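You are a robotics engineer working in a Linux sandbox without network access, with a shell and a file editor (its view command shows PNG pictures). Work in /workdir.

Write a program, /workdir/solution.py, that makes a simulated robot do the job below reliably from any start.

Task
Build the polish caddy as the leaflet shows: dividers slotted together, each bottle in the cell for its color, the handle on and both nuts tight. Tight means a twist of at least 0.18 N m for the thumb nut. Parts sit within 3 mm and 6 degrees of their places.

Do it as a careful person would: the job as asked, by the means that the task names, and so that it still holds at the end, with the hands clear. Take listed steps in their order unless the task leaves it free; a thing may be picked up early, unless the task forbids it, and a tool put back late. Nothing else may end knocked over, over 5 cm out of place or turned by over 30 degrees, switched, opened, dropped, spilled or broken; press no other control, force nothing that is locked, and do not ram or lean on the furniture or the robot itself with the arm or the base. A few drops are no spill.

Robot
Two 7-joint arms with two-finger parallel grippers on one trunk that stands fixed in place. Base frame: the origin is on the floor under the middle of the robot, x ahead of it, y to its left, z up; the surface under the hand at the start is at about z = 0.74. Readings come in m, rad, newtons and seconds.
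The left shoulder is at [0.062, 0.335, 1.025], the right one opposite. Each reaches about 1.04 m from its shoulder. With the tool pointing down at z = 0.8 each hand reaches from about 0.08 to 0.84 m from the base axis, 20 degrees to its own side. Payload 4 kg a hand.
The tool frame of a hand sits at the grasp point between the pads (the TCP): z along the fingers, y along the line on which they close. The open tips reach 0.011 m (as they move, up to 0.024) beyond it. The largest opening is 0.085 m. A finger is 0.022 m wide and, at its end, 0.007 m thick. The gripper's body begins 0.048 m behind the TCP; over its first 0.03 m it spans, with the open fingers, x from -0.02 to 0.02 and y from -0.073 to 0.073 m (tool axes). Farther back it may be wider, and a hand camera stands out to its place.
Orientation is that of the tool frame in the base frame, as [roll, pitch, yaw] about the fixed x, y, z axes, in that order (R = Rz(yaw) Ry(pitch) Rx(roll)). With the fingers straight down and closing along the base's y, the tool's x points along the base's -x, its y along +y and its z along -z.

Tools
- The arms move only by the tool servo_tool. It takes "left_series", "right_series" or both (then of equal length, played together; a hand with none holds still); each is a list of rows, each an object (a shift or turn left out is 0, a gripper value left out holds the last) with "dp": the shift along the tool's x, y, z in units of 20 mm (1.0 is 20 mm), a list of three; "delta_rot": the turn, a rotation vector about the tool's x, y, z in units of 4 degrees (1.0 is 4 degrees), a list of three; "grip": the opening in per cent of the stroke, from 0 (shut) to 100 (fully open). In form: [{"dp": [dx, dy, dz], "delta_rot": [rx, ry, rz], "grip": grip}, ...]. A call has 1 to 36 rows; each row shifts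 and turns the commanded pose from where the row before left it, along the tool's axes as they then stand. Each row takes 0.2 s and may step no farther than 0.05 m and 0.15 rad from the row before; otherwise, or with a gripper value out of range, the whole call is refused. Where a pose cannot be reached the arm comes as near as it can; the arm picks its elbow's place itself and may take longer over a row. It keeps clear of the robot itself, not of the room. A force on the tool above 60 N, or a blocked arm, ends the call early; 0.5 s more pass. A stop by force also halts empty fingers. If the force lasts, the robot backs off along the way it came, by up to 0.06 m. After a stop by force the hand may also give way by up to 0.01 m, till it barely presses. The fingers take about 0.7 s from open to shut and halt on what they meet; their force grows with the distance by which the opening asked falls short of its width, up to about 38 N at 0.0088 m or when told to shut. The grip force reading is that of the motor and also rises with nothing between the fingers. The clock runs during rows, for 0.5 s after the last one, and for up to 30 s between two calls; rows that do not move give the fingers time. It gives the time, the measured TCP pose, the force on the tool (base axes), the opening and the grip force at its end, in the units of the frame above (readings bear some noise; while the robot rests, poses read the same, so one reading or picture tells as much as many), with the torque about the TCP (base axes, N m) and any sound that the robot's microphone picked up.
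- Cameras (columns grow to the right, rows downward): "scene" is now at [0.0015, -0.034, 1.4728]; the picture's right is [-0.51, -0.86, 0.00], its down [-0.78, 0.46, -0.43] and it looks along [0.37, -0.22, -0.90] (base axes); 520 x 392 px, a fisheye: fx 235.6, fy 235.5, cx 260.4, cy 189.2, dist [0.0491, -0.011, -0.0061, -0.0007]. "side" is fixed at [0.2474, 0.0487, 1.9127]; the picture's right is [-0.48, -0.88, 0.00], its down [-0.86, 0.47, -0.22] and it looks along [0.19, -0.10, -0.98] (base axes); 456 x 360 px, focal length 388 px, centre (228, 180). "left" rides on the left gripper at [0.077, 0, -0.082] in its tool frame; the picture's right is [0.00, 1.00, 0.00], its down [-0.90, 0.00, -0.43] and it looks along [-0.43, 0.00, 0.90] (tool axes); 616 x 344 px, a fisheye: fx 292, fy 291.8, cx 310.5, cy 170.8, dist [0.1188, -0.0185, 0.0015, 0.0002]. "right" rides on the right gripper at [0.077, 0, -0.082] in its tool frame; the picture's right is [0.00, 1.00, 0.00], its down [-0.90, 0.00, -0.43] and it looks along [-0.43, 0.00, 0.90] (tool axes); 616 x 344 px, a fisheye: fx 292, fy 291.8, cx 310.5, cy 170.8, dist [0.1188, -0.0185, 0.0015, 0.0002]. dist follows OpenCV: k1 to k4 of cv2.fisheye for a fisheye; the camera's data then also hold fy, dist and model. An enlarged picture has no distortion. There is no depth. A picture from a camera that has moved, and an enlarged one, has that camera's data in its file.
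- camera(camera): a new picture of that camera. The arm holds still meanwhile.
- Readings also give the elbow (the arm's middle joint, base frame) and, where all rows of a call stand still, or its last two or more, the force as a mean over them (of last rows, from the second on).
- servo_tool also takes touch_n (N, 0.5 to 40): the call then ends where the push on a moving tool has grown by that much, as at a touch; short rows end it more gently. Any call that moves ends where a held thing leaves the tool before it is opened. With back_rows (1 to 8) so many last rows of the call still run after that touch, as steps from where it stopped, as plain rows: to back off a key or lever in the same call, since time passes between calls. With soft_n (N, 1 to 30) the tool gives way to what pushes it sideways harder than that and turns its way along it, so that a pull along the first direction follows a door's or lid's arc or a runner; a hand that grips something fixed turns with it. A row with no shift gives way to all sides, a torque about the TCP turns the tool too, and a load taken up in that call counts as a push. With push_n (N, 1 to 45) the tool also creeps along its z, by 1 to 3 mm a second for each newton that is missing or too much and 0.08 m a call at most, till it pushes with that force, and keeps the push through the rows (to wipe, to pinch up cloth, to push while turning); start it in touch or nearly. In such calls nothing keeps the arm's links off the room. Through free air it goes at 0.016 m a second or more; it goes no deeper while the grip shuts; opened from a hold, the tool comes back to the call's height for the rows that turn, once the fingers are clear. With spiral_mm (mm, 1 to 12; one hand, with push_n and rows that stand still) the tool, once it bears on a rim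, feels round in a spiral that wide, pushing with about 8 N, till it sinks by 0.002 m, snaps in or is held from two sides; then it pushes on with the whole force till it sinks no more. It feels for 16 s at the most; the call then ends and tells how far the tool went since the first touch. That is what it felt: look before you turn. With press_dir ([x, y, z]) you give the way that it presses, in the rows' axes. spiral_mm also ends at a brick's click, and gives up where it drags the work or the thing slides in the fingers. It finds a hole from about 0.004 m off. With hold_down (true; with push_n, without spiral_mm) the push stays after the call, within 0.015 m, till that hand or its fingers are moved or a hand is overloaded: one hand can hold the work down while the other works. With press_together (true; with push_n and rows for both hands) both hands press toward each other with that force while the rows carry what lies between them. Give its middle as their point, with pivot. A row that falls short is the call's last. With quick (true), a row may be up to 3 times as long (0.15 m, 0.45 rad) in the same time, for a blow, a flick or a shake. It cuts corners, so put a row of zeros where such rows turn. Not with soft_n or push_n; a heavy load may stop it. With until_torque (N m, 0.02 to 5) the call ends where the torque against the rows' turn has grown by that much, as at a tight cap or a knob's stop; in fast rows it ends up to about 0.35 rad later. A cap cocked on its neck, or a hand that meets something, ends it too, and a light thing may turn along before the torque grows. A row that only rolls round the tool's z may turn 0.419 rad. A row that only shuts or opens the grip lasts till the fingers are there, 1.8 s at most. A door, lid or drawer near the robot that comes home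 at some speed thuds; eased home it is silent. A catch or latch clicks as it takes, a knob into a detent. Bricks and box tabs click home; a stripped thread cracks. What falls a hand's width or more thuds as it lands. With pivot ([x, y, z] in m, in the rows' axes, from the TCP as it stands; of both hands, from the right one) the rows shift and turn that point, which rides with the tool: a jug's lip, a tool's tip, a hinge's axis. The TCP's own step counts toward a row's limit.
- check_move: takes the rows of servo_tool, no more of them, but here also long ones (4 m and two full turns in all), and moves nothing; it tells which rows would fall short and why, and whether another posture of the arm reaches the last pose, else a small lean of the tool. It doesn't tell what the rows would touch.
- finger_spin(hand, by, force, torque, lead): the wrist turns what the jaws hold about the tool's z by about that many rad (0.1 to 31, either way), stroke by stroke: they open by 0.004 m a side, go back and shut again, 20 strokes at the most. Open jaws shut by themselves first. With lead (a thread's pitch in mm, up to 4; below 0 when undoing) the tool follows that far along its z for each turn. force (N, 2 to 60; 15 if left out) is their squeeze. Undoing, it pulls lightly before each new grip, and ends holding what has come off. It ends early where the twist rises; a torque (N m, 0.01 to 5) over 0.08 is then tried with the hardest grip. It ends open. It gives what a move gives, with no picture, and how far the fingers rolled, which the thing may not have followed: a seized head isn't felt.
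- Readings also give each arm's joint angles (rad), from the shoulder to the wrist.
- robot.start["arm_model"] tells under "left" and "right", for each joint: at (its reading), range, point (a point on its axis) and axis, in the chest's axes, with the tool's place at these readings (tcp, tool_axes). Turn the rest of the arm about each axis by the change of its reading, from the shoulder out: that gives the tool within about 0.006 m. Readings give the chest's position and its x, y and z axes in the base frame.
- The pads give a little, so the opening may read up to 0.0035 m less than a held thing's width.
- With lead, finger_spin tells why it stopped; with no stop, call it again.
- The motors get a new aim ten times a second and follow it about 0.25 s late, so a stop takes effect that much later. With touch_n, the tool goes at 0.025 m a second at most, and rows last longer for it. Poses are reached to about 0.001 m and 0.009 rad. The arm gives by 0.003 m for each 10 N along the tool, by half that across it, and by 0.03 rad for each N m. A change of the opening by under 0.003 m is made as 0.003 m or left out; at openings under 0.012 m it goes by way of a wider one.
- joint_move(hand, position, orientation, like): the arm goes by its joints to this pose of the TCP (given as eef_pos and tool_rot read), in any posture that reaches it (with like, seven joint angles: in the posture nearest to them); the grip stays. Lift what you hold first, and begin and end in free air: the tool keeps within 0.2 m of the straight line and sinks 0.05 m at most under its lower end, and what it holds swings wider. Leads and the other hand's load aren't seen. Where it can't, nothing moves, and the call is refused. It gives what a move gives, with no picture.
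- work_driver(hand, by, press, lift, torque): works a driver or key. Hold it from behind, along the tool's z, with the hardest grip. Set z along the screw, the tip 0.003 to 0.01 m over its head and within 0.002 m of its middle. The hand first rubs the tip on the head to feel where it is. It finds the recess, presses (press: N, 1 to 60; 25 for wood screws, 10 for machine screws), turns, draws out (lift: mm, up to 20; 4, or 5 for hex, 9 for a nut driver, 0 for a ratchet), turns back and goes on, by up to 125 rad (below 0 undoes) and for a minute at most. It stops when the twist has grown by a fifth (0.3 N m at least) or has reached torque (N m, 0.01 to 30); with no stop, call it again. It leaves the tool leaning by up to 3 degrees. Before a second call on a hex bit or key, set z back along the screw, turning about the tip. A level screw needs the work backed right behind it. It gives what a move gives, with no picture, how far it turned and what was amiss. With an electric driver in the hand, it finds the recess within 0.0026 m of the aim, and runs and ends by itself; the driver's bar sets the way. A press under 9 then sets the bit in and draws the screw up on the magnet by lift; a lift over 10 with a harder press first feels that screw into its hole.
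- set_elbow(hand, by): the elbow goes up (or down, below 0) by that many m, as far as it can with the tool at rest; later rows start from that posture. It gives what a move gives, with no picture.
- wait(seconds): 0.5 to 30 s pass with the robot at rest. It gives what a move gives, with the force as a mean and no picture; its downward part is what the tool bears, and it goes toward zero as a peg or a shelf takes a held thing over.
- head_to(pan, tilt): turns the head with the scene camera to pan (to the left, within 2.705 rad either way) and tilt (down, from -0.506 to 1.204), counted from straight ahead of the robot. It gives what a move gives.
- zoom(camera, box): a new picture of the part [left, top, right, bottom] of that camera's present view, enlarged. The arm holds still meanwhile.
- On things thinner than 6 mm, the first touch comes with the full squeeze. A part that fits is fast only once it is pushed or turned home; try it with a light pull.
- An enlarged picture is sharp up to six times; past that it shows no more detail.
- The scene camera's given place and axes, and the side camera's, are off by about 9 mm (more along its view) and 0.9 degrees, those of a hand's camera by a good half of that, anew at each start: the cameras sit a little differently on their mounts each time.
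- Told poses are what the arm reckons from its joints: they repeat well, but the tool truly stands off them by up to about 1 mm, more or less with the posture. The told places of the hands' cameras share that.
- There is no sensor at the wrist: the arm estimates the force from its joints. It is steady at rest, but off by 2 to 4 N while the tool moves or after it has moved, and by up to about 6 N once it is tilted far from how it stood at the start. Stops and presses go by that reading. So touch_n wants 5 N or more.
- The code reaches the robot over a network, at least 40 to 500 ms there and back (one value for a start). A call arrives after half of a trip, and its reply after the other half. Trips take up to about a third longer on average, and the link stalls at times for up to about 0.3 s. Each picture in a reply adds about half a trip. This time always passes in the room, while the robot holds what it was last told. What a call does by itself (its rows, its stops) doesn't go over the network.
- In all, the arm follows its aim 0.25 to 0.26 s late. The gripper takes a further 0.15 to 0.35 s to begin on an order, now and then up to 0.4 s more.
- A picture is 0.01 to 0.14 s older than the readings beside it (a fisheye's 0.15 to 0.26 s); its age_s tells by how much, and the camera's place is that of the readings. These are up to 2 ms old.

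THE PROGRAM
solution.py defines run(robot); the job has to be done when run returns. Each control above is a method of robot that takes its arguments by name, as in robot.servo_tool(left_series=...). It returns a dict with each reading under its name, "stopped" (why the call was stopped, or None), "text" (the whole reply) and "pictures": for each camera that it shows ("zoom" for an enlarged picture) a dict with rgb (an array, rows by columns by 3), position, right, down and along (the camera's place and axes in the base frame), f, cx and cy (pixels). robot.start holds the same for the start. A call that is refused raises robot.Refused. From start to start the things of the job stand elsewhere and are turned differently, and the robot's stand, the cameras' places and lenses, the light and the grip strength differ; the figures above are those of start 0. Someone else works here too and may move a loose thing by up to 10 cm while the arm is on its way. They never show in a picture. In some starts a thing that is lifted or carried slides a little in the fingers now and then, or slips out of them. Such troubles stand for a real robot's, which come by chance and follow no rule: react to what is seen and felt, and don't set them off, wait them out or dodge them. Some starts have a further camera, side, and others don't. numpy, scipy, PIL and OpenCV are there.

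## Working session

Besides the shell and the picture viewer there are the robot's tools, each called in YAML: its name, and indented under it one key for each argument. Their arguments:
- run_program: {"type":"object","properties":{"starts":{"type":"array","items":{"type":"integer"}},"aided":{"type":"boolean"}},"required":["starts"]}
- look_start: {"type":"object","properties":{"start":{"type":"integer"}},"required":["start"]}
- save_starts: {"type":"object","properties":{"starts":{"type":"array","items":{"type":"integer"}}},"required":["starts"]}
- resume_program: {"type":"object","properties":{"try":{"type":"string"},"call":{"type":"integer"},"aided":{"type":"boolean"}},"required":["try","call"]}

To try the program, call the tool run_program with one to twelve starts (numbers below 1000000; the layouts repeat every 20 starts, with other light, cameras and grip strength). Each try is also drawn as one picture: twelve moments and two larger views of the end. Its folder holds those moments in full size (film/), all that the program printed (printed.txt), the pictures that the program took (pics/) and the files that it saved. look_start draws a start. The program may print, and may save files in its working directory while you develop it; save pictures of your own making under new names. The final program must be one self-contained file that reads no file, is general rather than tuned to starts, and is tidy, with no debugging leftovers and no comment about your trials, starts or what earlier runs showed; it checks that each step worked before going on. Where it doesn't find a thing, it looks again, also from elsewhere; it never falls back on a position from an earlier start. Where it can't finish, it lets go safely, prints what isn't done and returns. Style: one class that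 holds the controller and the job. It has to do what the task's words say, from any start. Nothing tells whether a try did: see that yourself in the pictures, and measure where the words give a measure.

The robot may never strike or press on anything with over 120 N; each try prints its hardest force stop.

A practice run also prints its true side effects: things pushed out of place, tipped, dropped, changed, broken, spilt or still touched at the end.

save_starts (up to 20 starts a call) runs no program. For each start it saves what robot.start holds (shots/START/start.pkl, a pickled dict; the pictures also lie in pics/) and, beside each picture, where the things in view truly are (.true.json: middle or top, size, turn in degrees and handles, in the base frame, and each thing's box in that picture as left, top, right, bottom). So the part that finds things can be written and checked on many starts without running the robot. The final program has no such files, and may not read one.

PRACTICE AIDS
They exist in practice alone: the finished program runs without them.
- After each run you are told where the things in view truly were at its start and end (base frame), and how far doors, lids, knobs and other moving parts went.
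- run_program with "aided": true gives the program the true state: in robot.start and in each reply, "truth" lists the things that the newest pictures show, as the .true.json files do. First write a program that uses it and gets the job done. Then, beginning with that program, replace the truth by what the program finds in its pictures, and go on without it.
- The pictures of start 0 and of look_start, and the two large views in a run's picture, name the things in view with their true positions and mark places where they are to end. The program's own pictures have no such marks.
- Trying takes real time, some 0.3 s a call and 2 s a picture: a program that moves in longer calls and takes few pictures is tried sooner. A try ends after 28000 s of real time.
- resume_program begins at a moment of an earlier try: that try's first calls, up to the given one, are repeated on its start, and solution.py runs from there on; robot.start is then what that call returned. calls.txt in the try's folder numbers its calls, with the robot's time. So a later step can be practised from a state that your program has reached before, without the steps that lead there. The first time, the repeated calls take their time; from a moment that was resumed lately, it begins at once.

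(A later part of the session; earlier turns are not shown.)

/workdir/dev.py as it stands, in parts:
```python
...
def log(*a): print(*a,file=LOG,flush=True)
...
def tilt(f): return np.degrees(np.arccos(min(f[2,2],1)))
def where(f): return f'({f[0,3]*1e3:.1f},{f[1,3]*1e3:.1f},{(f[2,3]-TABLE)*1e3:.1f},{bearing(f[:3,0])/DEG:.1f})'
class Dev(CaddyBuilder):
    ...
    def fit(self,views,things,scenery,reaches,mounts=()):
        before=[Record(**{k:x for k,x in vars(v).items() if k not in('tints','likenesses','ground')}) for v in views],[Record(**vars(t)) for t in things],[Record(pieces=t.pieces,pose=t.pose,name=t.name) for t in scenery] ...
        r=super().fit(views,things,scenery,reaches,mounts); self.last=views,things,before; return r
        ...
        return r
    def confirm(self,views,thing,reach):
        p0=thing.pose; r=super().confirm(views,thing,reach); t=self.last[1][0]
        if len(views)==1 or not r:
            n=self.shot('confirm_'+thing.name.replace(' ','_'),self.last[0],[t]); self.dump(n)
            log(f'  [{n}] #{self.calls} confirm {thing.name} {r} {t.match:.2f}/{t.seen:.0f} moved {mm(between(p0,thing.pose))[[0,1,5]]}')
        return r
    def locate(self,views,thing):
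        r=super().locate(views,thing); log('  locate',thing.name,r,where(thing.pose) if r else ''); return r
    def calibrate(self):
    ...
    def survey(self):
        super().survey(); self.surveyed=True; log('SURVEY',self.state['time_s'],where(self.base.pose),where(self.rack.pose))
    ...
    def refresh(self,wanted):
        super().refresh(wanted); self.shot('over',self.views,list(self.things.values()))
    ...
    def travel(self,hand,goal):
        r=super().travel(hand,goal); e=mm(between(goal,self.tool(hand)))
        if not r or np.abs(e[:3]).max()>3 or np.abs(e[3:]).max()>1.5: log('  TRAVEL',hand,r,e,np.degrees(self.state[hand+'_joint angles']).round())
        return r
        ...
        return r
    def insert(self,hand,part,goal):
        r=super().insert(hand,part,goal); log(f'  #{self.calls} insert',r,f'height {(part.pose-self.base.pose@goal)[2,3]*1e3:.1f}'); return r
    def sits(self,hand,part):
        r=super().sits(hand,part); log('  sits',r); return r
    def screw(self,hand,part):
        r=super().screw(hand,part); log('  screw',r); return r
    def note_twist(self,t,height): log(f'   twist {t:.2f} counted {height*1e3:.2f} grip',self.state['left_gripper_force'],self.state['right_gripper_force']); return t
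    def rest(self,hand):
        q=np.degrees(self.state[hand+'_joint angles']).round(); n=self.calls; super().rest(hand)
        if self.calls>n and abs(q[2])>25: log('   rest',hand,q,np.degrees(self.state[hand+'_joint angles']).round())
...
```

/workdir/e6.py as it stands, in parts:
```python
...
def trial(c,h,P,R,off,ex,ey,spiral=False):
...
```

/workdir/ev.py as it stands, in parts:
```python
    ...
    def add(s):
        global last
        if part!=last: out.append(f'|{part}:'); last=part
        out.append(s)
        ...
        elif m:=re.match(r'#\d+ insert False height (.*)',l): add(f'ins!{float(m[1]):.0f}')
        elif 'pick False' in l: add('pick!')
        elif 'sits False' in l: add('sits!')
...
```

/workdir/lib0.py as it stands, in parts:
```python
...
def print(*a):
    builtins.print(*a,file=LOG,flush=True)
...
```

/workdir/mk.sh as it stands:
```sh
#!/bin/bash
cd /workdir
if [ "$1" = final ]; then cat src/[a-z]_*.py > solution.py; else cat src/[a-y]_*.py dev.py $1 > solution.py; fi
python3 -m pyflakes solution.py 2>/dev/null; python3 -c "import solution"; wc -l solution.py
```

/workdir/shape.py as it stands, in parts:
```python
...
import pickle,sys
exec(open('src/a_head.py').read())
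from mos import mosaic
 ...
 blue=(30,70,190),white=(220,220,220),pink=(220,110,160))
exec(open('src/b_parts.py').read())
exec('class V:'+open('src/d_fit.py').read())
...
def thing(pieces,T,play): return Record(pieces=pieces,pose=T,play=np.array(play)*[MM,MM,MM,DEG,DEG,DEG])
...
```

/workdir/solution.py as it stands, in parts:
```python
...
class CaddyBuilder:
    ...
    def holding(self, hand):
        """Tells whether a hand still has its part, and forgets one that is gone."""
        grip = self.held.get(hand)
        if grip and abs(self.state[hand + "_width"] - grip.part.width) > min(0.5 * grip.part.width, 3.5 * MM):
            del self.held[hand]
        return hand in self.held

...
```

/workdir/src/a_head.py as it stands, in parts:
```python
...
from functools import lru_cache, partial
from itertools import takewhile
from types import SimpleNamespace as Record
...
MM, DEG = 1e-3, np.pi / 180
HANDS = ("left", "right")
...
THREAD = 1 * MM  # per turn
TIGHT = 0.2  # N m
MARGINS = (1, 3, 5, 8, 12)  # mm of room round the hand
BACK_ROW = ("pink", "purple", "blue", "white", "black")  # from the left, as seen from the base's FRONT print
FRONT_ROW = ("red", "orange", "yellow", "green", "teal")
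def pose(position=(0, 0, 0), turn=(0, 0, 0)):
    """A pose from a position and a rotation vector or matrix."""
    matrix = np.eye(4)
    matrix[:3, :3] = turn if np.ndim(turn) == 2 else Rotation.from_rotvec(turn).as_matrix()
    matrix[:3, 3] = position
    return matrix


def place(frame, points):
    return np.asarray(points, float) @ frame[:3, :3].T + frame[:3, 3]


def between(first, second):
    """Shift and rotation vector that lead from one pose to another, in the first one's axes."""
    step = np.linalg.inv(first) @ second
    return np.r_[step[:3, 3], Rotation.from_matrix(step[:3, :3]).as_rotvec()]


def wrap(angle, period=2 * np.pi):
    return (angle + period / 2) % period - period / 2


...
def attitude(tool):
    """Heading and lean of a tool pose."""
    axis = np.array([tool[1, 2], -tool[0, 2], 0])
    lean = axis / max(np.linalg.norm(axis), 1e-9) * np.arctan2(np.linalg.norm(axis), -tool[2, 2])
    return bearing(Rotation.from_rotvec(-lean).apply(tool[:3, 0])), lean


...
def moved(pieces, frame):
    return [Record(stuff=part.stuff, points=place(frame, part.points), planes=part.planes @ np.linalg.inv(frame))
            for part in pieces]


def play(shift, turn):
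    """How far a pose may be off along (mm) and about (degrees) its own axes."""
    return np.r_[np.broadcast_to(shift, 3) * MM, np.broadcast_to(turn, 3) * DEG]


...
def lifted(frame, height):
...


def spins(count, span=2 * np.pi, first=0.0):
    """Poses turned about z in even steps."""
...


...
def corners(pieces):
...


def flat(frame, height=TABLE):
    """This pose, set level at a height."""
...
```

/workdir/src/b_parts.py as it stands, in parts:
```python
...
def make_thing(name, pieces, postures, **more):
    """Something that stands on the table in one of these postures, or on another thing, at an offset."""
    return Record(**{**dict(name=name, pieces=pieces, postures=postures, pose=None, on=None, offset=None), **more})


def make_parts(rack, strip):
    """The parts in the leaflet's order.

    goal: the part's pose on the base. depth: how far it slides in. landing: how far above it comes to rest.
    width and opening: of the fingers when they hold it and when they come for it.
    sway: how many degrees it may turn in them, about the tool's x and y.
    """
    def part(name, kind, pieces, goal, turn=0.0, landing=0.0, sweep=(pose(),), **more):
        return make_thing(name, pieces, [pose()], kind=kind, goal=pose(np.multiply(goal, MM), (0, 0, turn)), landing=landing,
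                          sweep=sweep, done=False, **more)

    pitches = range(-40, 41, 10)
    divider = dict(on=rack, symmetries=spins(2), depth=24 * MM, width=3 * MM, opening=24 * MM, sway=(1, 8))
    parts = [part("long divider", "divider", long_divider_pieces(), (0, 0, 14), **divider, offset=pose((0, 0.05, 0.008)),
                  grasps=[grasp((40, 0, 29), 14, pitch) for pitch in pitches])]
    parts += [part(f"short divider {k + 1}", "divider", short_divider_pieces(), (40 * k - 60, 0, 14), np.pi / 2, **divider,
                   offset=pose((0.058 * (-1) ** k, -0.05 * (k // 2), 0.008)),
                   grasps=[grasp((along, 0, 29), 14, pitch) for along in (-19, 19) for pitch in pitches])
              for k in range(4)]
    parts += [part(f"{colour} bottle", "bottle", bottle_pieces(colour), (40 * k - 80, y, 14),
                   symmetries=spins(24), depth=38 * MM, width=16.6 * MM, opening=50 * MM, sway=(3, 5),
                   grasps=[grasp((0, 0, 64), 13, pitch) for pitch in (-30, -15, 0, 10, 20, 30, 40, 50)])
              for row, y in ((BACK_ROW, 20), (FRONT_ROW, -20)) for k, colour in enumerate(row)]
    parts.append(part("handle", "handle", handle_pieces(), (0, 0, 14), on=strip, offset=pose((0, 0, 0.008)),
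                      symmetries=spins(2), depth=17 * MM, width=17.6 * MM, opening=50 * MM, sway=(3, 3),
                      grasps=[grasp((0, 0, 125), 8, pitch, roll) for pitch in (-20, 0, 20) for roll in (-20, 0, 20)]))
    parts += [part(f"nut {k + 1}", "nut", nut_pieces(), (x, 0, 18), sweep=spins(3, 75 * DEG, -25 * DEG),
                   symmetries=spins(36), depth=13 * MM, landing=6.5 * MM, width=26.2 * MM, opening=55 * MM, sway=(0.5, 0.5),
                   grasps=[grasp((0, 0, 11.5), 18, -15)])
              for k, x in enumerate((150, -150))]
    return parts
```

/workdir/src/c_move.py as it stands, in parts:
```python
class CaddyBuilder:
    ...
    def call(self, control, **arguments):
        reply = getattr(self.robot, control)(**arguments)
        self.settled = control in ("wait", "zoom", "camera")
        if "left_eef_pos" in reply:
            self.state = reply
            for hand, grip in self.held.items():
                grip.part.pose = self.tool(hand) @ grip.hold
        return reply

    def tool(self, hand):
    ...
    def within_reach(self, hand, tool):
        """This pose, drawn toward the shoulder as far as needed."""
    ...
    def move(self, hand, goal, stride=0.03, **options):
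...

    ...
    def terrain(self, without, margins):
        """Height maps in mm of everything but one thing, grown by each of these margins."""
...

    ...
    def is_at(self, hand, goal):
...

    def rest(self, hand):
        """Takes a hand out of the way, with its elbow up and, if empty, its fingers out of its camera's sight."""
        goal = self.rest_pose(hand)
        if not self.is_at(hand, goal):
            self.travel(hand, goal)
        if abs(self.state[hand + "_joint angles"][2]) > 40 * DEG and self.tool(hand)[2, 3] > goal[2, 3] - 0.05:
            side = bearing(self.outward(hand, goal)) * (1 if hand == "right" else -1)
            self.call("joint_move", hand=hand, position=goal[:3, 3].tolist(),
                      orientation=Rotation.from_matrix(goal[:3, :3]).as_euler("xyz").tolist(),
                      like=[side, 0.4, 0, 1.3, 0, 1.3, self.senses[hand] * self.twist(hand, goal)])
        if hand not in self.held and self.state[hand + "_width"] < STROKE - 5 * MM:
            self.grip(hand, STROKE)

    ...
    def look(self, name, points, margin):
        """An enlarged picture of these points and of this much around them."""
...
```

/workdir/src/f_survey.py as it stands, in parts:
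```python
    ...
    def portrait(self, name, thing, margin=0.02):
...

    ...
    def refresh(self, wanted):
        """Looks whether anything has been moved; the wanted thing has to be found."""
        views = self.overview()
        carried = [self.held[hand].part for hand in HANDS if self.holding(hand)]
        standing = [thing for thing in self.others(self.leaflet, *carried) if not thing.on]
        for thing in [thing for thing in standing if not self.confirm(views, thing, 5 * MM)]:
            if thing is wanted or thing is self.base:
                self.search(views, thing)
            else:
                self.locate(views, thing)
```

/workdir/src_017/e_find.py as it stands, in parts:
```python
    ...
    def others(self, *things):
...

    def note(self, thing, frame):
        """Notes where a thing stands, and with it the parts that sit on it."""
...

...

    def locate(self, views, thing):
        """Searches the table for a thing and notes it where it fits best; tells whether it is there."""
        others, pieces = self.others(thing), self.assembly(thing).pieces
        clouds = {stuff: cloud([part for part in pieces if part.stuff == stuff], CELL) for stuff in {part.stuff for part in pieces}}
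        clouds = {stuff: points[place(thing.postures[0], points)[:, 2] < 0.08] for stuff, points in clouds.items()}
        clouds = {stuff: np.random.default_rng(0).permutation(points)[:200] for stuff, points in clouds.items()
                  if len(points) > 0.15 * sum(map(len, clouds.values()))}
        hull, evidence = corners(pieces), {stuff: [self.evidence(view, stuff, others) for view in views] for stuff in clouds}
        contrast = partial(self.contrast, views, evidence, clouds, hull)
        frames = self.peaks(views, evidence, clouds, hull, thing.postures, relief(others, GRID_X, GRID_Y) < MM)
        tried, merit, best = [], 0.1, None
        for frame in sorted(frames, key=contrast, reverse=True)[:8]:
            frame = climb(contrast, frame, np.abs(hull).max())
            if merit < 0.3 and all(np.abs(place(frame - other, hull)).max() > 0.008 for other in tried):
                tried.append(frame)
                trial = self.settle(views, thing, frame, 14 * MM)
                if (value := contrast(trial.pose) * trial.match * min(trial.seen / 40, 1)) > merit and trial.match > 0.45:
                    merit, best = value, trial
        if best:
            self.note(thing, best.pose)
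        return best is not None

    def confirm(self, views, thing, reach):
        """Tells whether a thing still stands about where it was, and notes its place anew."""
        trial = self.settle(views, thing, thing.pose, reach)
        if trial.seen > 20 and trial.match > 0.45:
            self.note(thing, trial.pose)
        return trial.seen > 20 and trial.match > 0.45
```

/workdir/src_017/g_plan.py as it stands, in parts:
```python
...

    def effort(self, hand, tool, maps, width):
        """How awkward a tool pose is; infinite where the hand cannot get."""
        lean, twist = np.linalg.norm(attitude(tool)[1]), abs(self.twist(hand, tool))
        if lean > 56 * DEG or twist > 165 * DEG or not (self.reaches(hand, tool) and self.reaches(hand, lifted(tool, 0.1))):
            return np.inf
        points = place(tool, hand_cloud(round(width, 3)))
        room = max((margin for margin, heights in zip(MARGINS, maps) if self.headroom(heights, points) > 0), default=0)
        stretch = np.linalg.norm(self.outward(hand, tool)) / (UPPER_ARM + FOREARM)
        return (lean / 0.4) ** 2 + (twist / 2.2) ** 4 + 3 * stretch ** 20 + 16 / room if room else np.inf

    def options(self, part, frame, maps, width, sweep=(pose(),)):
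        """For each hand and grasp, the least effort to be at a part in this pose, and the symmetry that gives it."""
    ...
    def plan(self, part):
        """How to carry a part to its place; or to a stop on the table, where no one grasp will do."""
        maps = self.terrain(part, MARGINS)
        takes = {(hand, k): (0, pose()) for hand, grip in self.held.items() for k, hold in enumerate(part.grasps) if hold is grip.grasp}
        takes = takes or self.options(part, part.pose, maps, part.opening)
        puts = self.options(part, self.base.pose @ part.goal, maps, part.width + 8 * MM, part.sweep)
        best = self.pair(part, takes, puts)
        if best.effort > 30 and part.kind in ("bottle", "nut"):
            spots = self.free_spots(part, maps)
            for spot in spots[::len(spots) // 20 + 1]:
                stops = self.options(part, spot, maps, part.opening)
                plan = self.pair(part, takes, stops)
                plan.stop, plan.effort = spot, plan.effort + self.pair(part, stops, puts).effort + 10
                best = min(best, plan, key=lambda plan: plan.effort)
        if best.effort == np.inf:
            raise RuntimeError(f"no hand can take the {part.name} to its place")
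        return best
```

```bash
cd /workdir && cp -r src src_022 && python3 - <<'EOF'
import re
def sub(path,old,new,count=1):
    s=open(path).read(); assert old in s,(path,old); open(path,'w').write(s.replace(old,new,count))
# parts
sub('src/b_parts.py','''    """Something that stands on the table in one of these postures, or on another thing, at an offset."""
    return Record(**{**dict(name=name, pieces=pieces, postures=postures, pose=None, on=None, offset=None), **more})
''','''    """Something that stands on the table in one of these postures, lies there fallen, or sits on another thing, at an offset."""
    return Record(**{**dict(name=name, pieces=pieces, postures=postures, fallen=[], pose=None, on=None, offset=None), **more})
''')
sub('src/b_parts.py','''    sway: how many degrees it may turn in them, about the tool's x and y.
    """''','''    give: how far it may shift and turn in them. clearance: how closely it has to be lined up.
    """''')
sub('src/b_parts.py','sweep=sweep, done=False, **more)','sweep=sweep, threaded=False, done=False, **more)')
sub('src/b_parts.py','''width=3 * MM, opening=24 * MM, sway=(1, 8))''','''width=3 * MM, opening=24 * MM,
                   give=play((5, 0.7, 3), (1, 8, 0.5)), clearance=0.5 * MM)''')
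sub('src/b_parts.py','''opening=50 * MM, sway=(3, 5),
''','''opening=50 * MM,
                   give=play((5, 0.7, 5), (3, 5, 0.5)), clearance=2 * MM,
                   fallen=[turn @ pose((0, 0.025, 0.0165), (np.pi / 2, 0, 0)) for turn in spins(24)],
''')
sub('src/b_parts.py','''opening=50 * MM, sway=(3, 3),
''','''opening=50 * MM,
                      give=play((5, 0.7, 5), (3, 3, 0.5)), clearance=0.8 * MM,
''')
sub('src/b_parts.py','''opening=55 * MM, sway=(0.5, 0.5),
                   grasps''','''opening=55 * MM,
                   give=play((4, 0.7, 0.5), 0.5), clearance=1.2 * MM, grasps''')
# move
sub('src/c_move.py','''            for hand, grip in self.held.items():
                grip.part.pose = self.tool(hand) @ grip.hold
        return reply
''','''            for hand, grip in list(self.held.items()):
                grip.part.pose = self.tool(hand) @ grip.hold
                if not self.feels(hand, grip.part):
                    self.lose(hand)
        return reply
''')
sub('src/c_move.py','''        if not self.is_at(hand, goal):
            self.travel(hand, goal)
''','''        for _ in range(2):
            if not self.is_at(hand, goal):
                self.travel(hand, goal)
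''')
# find
sub('src/e_find.py','''    def locate(self, views, thing):
        """Searches the table for a thing and notes it where it fits best; tells whether it is there."""
''','''    def locate(self, views, thing):
        """Searches the table for a thing, upright or fallen; tells whether it is there."""
        return any(self.scan(views, thing, postures) for postures in (thing.postures, thing.fallen) if postures)

    def scan(self, views, thing, postures):
        """Notes a thing where it fits the pictures best in one of these postures; tells whether it does anywhere."""
''')
sub('src/e_find.py','place(thing.postures[0], points)','place(postures[0], points)')
sub('src/e_find.py','hull, thing.postures, relief','hull, postures, relief')
sub('src/e_find.py','''    def confirm(self, views, thing, reach):''','''    def confirm(self, views, thing, reach, least):''')
sub('src/e_find.py','''        if trial.seen > 20 and trial.match > 0.45:
            self.note(thing, trial.pose)
        return trial.seen > 20 and trial.match > 0.45''','''        if there := trial.seen > 20 and trial.match > least:
            self.note(thing, trial.pose)
        return there''')
sub('src/f_survey.py','''        carried = [self.held[hand].part for hand in HANDS if self.holding(hand)]
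''','''        carried = [grip.part for grip in self.held.values()]
''')
sub('src/f_survey.py','self.confirm(views, thing, 5 * MM)','self.confirm(views, thing, 5 * MM, 0.45)')
sub('src/g_plan.py','self.options(part, part.pose, maps, part.opening)','self.options(part, part.pose, maps, self.opening(part))')
sub('src/g_plan.py','''    def effort(self''','''    def opening(self, part):
        """How wide the fingers come for a part."""
        return part.width + 8 * MM if part.on is self.base else part.opening

    def effort(self''')
sub('src/a_head.py','''TIGHT = 0.2  # N m
''','''TIGHT = 0.2  # N m
AIMS = ((0, 0), (-0.8, 0), (0.6, 0), (-0.4, 0.6), (-0.4, -0.6), (-1.4, 0))  # of one try after another, in clearances
''')
EOF
cat > src/h_job.py <<'EOF'

    # ---- Carrying parts ----

    def feels(self, hand, part):
        """Tells whether the fingers stand as far apart as this part is wide."""
        return abs(self.state[hand + "_width"] - part.width) < min(0.5 * part.width, 3.5 * MM)

    def lose(self, hand):
        """A part has left the fingers; if it was over its old seat or its new one, it is first looked for there."""
        grip = self.held.pop(hand)
        for carrier, offset in ((grip.carrier, grip.part.offset), (self.base, grip.part.goal)):
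            if carrier and np.linalg.norm((carrier.pose @ offset - grip.part.pose)[:2, 3]) < 0.015:
                self.attach(grip.part, carrier, offset)

    def attach(self, part, carrier, offset):
        part.on, part.offset = carrier, offset
        self.note(part, carrier.pose @ offset)

    def withdraw(self, hand):
        """Opens the fingers a little and rises clear."""
        self.held.pop(hand, None)
        self.grip(hand, self.state[hand + "_width"] + 9 * MM)
        self.move(hand, self.within_reach(hand, lifted(self.tool(hand), 0.06)), 0.012)

    def lower(self, hand, goal):
        """Goes down to a pose until something is felt; gives the height that is left."""
        for _ in range(3):
            before, load = self.tool(hand)[2, 3], hand in self.held
            if (self.move(hand, goal, 0.005, touch_n=7) or before - self.tool(hand)[2, 3] < 1.5 * MM
                    or load != (hand in self.held)):
                break
        return self.tool(hand)[2, 3] - goal[2, 3]

    def approach(self, part, plan):
        """Brings the open fingers round a part, looking at it on the way down; tells whether they got there."""
        hand, carrier, planned = plan.hand, part.on or part, part.pose

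        def tool(height):
            return lifted(part.pose @ plan.take @ plan.grasp, height)

        self.grip(hand, self.opening(part))
        if not self.travel(hand, tool(0.08)):
            return False
        for height, reach in ((0.04, 10 * MM), (0, 4 * MM)):
            view = self.portrait(hand, carrier, 0.03)
            view.play = play(0.5, 0.05)
            found = self.confirm([view], carrier, reach, 0.35) or self.locate([view], carrier)
            if not found or np.abs(part.pose - planned)[:3, 3].max() > 0.012:
                return False
            if self.lower(hand, tool(height)) > 2 * MM:
                self.move(hand, lifted(self.tool(hand), 0.05))
                return False
        return True

    def pick(self, part, plan):
        """Takes a part and lifts it; tells whether the hand has it."""
        hand, carrier = plan.hand, part.on
        if not self.approach(part, plan):
            return False
        self.grip(hand, 0)
        part.on = None
        if not self.feels(hand, part):
            self.withdraw(hand)
            return False
        self.held[hand] = Record(part=part, grasp=plan.grasp, hold=np.linalg.inv(plan.grasp), carrier=carrier,
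                                 origin=part.pose @ plan.take)
        self.move(hand, lifted(self.tool(hand), 0.03), 0.006)
        return hand in self.held

    def watch(self, hand, part):
        """Pictures of a part and its place on the base from all three cameras; this hand's sets the frame."""
        hull = corners(part.pieces)
        points = np.vstack([place(part.pose, hull), place(self.base.pose @ part.goal, hull)])
        views = [self.look(name, points, 0.045 if name == hand else 0.07) for name in sorted(self.mounts, key=hand.__eq__)]
        views[-1].play = play(0.05, 0.01)
        return views

    def gauge(self, hand, part, reach):
        """Fits a part and the base to new pictures; gives the base's pose as this hand sees it."""
        views = self.watch(hand, part)
        base = Record(pieces=self.base.pieces, pose=self.base.pose, play=play((5, 5, 1), (0.2, 0.2, 2)))
        pivot, give = (self.tool(hand) @ pose((0, 0, 0.013)), part.give) if hand in self.held else (part.pose, play((2, 2, 4), 2))
        offset = np.linalg.inv(pivot) @ part.pose
        body = Record(pieces=moved(part.pieces, offset), pose=pivot, play=give)
        self.fit(views, [base, body], [thing for thing in self.others(part) if thing is not self.base],
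                 np.geomspace(reach, 0.8 * MM, 5))
        if base.match < 0.4 or body.match < 0.3 or body.seen < 15:
            return None
        self.note(self.base, flat(base.pose))
        part.pose = body.pose @ offset
        if hand in self.held:
            self.held[hand].hold = np.linalg.inv(self.tool(hand)) @ part.pose
        return base.pose

    def insert(self, hand, part, goal, aim):
        """Lines the held part up over its goal on the base and lets it down; tells whether it went in."""
        def tool(height):
            return lifted(base @ goal, height) @ np.linalg.inv(grip.hold) @ pose(aim)

        def ease(height, slack):
            """Down in short steps, each of which takes out what the last one missed."""
            for step in (5 * MM,) + (2.5 * MM, 0) * 4:
                if self.lower(hand, tool(height + step)) > 1.5 * MM or hand not in self.held:
                    return False
                if np.abs(between(tool(height), self.tool(hand))[:2]).max() < slack and not step:
                    break
            return True

        grip = self.held[hand]
        for height, reach, slack in ((0.009, 12 * MM, np.inf), (0.0015, 3 * MM, 0.5 * part.clearance)):
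            if (base := self.gauge(hand, part, reach)) is None or hand not in self.held or not ease(part.depth + height, slack):
                return False
        if part.kind == "divider":  # one that catches with an end turns in the fingers, which is not felt
            self.lower(hand, tool(part.depth - 4 * MM))
            if (base := self.gauge(hand, part, 3 * MM)) is None or hand not in self.held:
                return False
            miss = between(base @ goal, part.pose)
            if np.abs(miss[3:]).max() > 1.2 * DEG or miss[2] > part.depth - 2 * MM:
                return False
        height = part.landing - 5 * MM + self.lower(hand, tool(part.landing - 5 * MM))
        if part.kind == "nut" and height > part.depth - 2 * MM:  # the stud's tip tells how high it is in the fingers
            grip.hold = np.linalg.inv(self.tool(hand)) @ lifted(part.pose, part.depth - height)
        return hand in self.held and height < part.landing + 4 * MM

    def seat(self, part, plan):
        """Takes the held part to its place on the base; tells whether it got there."""
        hand, goal = plan.hand, part.goal @ plan.put
        for _ in range(3):
            hover = lifted(self.base.pose @ goal, part.depth + 0.04) @ np.linalg.inv(self.held[hand].hold)
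            if np.linalg.norm((hover - self.tool(hand))[:2, 3]) > 0.02:
                there = self.travel(hand, hover)
            else:
                there = self.move(hand, lifted(self.tool(hand), hover[2, 3] - self.tool(hand)[2, 3]), 0.01)
            aim = np.r_[next(plan.aims), 0] * part.clearance - (0.2 * MM, 0, 0)
            if there and hand in self.held and self.insert(hand, part, goal, aim):
                del self.held[hand]
                self.attach(part, self.base, lifted(part.goal, part.landing))
                part.threaded = part.kind == "nut"
            if not (there and hand in self.held):
                break
        return part.on is self.base

    def sits(self, hand, part):
        """Looks whether a part is in its place, and notes where it is."""
        base = self.gauge(hand, part, 5 * MM)
        if base is None:
            part.on = part.on if part.threaded else None
            return False
        offset = np.linalg.inv(base) @ part.pose
        self.attach(part, self.base, part.offset if part.threaded else offset)
        miss = between(part.goal, offset)
        return np.hypot(*miss[:2]) < 3.5 * MM and miss[2] < 3 * MM and offset[2, 2] > np.cos(3 * DEG)

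    def set_down(self, hand, frame):
        """Stands the held part on the table or its carrier."""
        grip = self.held[hand]
        if self.travel(hand, lifted(frame, 0.03) @ np.linalg.inv(grip.hold)) and hand in self.held:
            self.lower(hand, lifted(frame, -0.006) @ np.linalg.inv(grip.hold))
            self.withdraw(hand)
            self.note(grip.part, frame)

    # ---- Tightening a nut ----

    def screw(self, part, plan):
        """Runs the nut between the fingers down its stud stroke by stroke; tells whether it ends tight.

        When the nut stops, the pads ride up on its knurl, which shows in their opening. The twist
        is then read against the arm's reading with the fingers open.
        """
        def nut(turn=0.0):
            return self.base.pose @ part.offset @ plan.put @ pose(turn=(0, 0, turn))

        def turn_to(end):
            start = wrap(attitude(self.tool(hand))[0] - attitude(nut() @ hold)[0])
            turns = np.linspace(start, end, int(abs(end - start) / 0.135) + 2)[1:]
            return self.follow(hand, [lifted(nut(turn) @ hold, lead * (turn - first)) for turn in turns])

        def stroke(ends):
            """Gives the angle at which it ended, and the twist if the pads rode up."""
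            widths, torques = [self.grip(hand, 0)], []
            for end in ends:
                if not (self.feels(hand, part) and turn_to(end)):
                    return None, None
                widths.append(self.state[hand + "_width"])
                torques.append(self.state[hand + "_ft_torque"][2])
                if stuck := len(ends) > 1 and widths[-1] - min(widths) > 0.45 * MM:
                    break
            self.grip(hand, loose)
            return end, max(torques) - self.state[hand + "_ft_torque"][2] if stuck else None

        def room(way):
            turns = way * np.arange(0, 61, 5) * DEG
            free = takewhile(lambda turn: self.effort(hand, nut(turn) @ plan.grasp, maps, loose) < np.inf, turns)
            return way * max(20 * DEG, *np.abs(list(free)), 0)

        hand, maps = plan.hand, self.terrain(part, MARGINS[1:2])
        lead, loose, twists = THREAD / (2 * np.pi), part.width + 8 * MM, []
        hold, first, last = np.linalg.inv(nut()) @ self.tool(hand), room(1), room(-1)
        for count in range(int((part.landing + 3 * MM) / lead / min(first - last, 60 * DEG))):
            height = (part.offset - part.goal)[2, 3]
            near = height < 1.6 * MM
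            if not turn_to(first):
                return False
            end, twist = stroke(np.arange(first, max(last, first - 60 * DEG), -5 * DEG) - 5 * DEG if near else [last])
            if end is None:
                return False
            hold = plan.grasp
            self.attach(part, self.base, lifted(part.goal, max(height - lead * (first - end), 0)))
            if twist is not None:
                twists.append(twist)
            if len(twists) >= 2 and max(twists) > TIGHT:
                return True
            if (near or count % 5 == 0) and not self.confirm(self.watch(hand, part), self.base, 12 * MM, 0.35):
                return False
        return False

    # ---- The job ----

    def install(self, part):
        aims = cycle(AIMS)
        for _ in range(8):
            self.refresh(part.on or part)
            plan = self.plan(part)
            plan.aims = aims
            if part.threaded:  # lifting it would lift the base
                plan.take = plan.put
                there = self.approach(part, plan)
            elif plan.hand not in self.held and not self.pick(part, plan):
                there = False
            elif plan.stop is None:
                there = self.seat(part, plan)
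            else:
                there = self.set_down(plan.hand, plan.stop @ plan.put)
            if there:
                fast = part.threaded and self.screw(part, plan) or part.kind != "nut"
                self.withdraw(plan.hand)
                part.done = self.sits(plan.hand, part) and fast
            if part.done:
                return
        raise RuntimeError(f"the {part.name} does not go into its place")

    def build(self):
        try:
            self.survey()
            for part in self.parts:
                self.install(part)
        except (RuntimeError, self.robot.Refused) as trouble:
            print(f"Stopped: {trouble}.")
        for hand in HANDS:
            if hand in self.held:
                self.set_down(hand, self.held[hand].origin)
            self.rest(hand)
        left = [part.name for part in self.parts if not part.done]
        print(f"Not done: {', '.join(left)}." if left else "The caddy is built.")
EOF
sed -i 's/from itertools import takewhile/from itertools import cycle, takewhile/' src/a_head.py
python3 - <<'EOF'
def sub(path,old,new,count=1):
    s=open(path).read(); assert old in s,(path,old); open(path,'w').write(s.replace(old,new,count))
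sub('dev.py','''    def confirm(self,views,thing,reach):
        p0=thing.pose; r=super().confirm(views,thing,reach); t=self.last[1][0]
        if len(views)==1 or not r:''','''    def confirm(self,views,thing,reach,least):
        p0=thing.pose; r=super().confirm(views,thing,reach,least); t=self.last[1][0]
        if len(views)<4 or not r:''')
sub('dev.py','''    def insert(self,hand,part,goal):
        r=super().insert(hand,part,goal);''','''    def insert(self,hand,part,goal,aim):
        r=super().insert(hand,part,goal,aim);''')
sub('dev.py','''    def screw(self,hand,part):
        r=super().screw(hand,part); log('  screw',r); return r
    def note_twist(self,t,height): log(f'   twist {t:.2f} counted {height*1e3:.2f} grip',self.state['left_gripper_force'],self.state['right_gripper_force']); return t
''','''    trace=None
    def screw(self,part,plan):
        self.trace=[]; self.nut=part; r=super().screw(part,plan); self.trace=None; log('  screw',r); return r
    def follow(self,hand,*a,**k):
        r=super().follow(hand,*a,**k)
        if self.trace is not None: self.trace.append((self.state[hand+'_width'],self.state[hand+'_ft_torque'][2],self.state[hand+'_gripper_force']))
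        return r
    def grip(self,hand,width):
        r=super().grip(hand,width)
        if self.trace is not None:
            if width==0: self.trace=[(r,0,0)]
            elif len(self.trace)>2:
                T=np.array(self.trace); log(f'   stroke counted {(self.nut.offset-self.nut.goal)[2,3]*1e3:.2f} grip {T[-1,2]:.0f} w',''.join(str(int(round((w-T[:,0].min())/0.0003))) for w in T[:,0]),f'twist {T[1:,1].max()-self.state[hand+"_ft_torque"][2]:.2f}')
        return r
    def lose(self,hand):
        p=self.held[hand].part; at=where(p.pose); super().lose(hand); log(f'  #{self.calls} LOST',p.name,at,p.on and p.on.name)
''')
sub('dev.py',"r=super().locate(views,thing); log('  locate',thing.name,r,where(thing.pose) if r else ''); return r","r=super().locate(views,thing); log('  locate',thing.name,r,where(thing.pose)+f' tilt {tilt(thing.pose):.0f}' if r else ''); return r")
sub('ev.py',"        elif 'pick False' in l","        elif 'LOST' in l: add('LOST'+l.split()[0]+l[l.index('('):].replace(' ',''))\n        elif 'pick False' in l")
EOF
grep -n "holding" src/*.py dev.py; ./mk.sh
```

```text
1341 solution.py
```

```bash
cd /workdir && python3 - <<'EOF'
def sub(path,old,new,count=1):
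    s=open(path).read(); assert old in s,(path,old); open(path,'w').write(s.replace(old,new,count))
sub('src/h_job.py','return way * max(20 * DEG, *np.abs(list(free)), 0)','return way * max([20 * DEG, *np.abs(list(free))])')
sub('src/h_job.py','''        part.on = None
        if not self.feels(hand, part):
            self.withdraw(hand)
            return False
''','''        if not self.feels(hand, part):
            part.on, part.missed = None if part.missed else carrier, True
            self.withdraw(hand)
            return False
        part.on, part.missed = None, False
''')
sub('src/b_parts.py','threaded=False, done=False','missed=False, threaded=False, done=False')
EOF
./mk.sh; cat u9.py | head -40
```

```text
1342 solution.py
from off import *
class Fake:
    pass
for i in map(int,sys.argv[1:]):
    c,_,T=load(i); F=pickle.load(open(f'v/found_{i}.pkl','rb'))
    c.base = make_thing("base", base_pieces(), 0); c.rack=make_thing("rack", rack_pieces(),0); c.strip=make_thing("strip", strip_pieces(),0); c.leaflet=make_thing("leaflet", leaflet_pieces(),0)
    c.parts=make_parts(c.rack,c.strip)
    yaw=[t for t in T if t['name']=='caddy base'][0]['yaw']*DEG
    c.note(c.base,F['base']@pose(turn=(0,0,np.pi*(np.cos(bearing(F['base'][:3,0])-yaw)<0))))
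    for t in (c.rack,c.strip,c.leaflet): c.note(t,F[t.name])
    for p in c.parts:
        if p.kind=='bottle': c.note(p,F[p.name.split()[0]])
    n=sorted([F['nut0'],F['nut1']],key=lambda f:-f[:3,3]@c.base.pose[:3,0])
    c.note(c.parts[-2],n[0]); c.note(c.parts[-1],n[1])
    line=f'{i}:'; t0=time.time()
    for p in c.parts:
        for k in range(2):
            try: pl=c.plan(p)
            except RuntimeError as e: line+=f' {p.name[:3]}!!!!'; break
            lean=np.linalg.norm(attitude(pl.grasp)[1])/DEG
            line+=f' {p.name[:3]} {pl.hand[0].upper()}{lean:.0f}/{pl.effort:.0f}'+('>' if pl.stop is not None else '')
            if pl.stop is None: break
            c.note(p,pl.stop)
        p.on,p.offset=c.base,p.goal; c.note(c.base,c.base.pose)
    print(line,f'{time.time()-t0:.0f}s',flush=True)
```

```bash
cd /workdir && sed -n '1,13p' u9.py > u19.py && cat >> u19.py <<'EOF'
    line=f'{i}:'
    for p in c.parts:
        if p.kind=='bottle':
            up=p.pose; line+=f' {p.name[:3]}'
            for k in (0,7,13,19):
                c.note(p,pose(up[:3,3])@p.fallen[k])
                try:
                    pl=c.plan(p); line+=f' {pl.hand[0].upper()}{np.linalg.norm(attitude(pl.grasp)[1])/DEG:.0f}/{pl.effort:.0f}'+('>' if pl.stop is not None else '')
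                except RuntimeError: line+=' !'
        p.on,p.offset=c.base,p.goal; c.note(c.base,c.base.pose)
        if p.name=='black bottle': break
    print(line,flush=True)
EOF
time python3 u19.py 0 5
```

```text
0: pin ! ! ! ! pur ! ! ! ! blu ! ! ! L50/11 whi ! ! ! ! bla R50/14 ! ! !
5: pin R50/10 ! ! ! pur R40/10 R50/10 ! ! blu ! ! ! L40/12 whi ! ! R40/12 ! bla R40/11 ! ! L50/29
real	1m42.380s
user	1m41.982s
sys	0m0.511s
```

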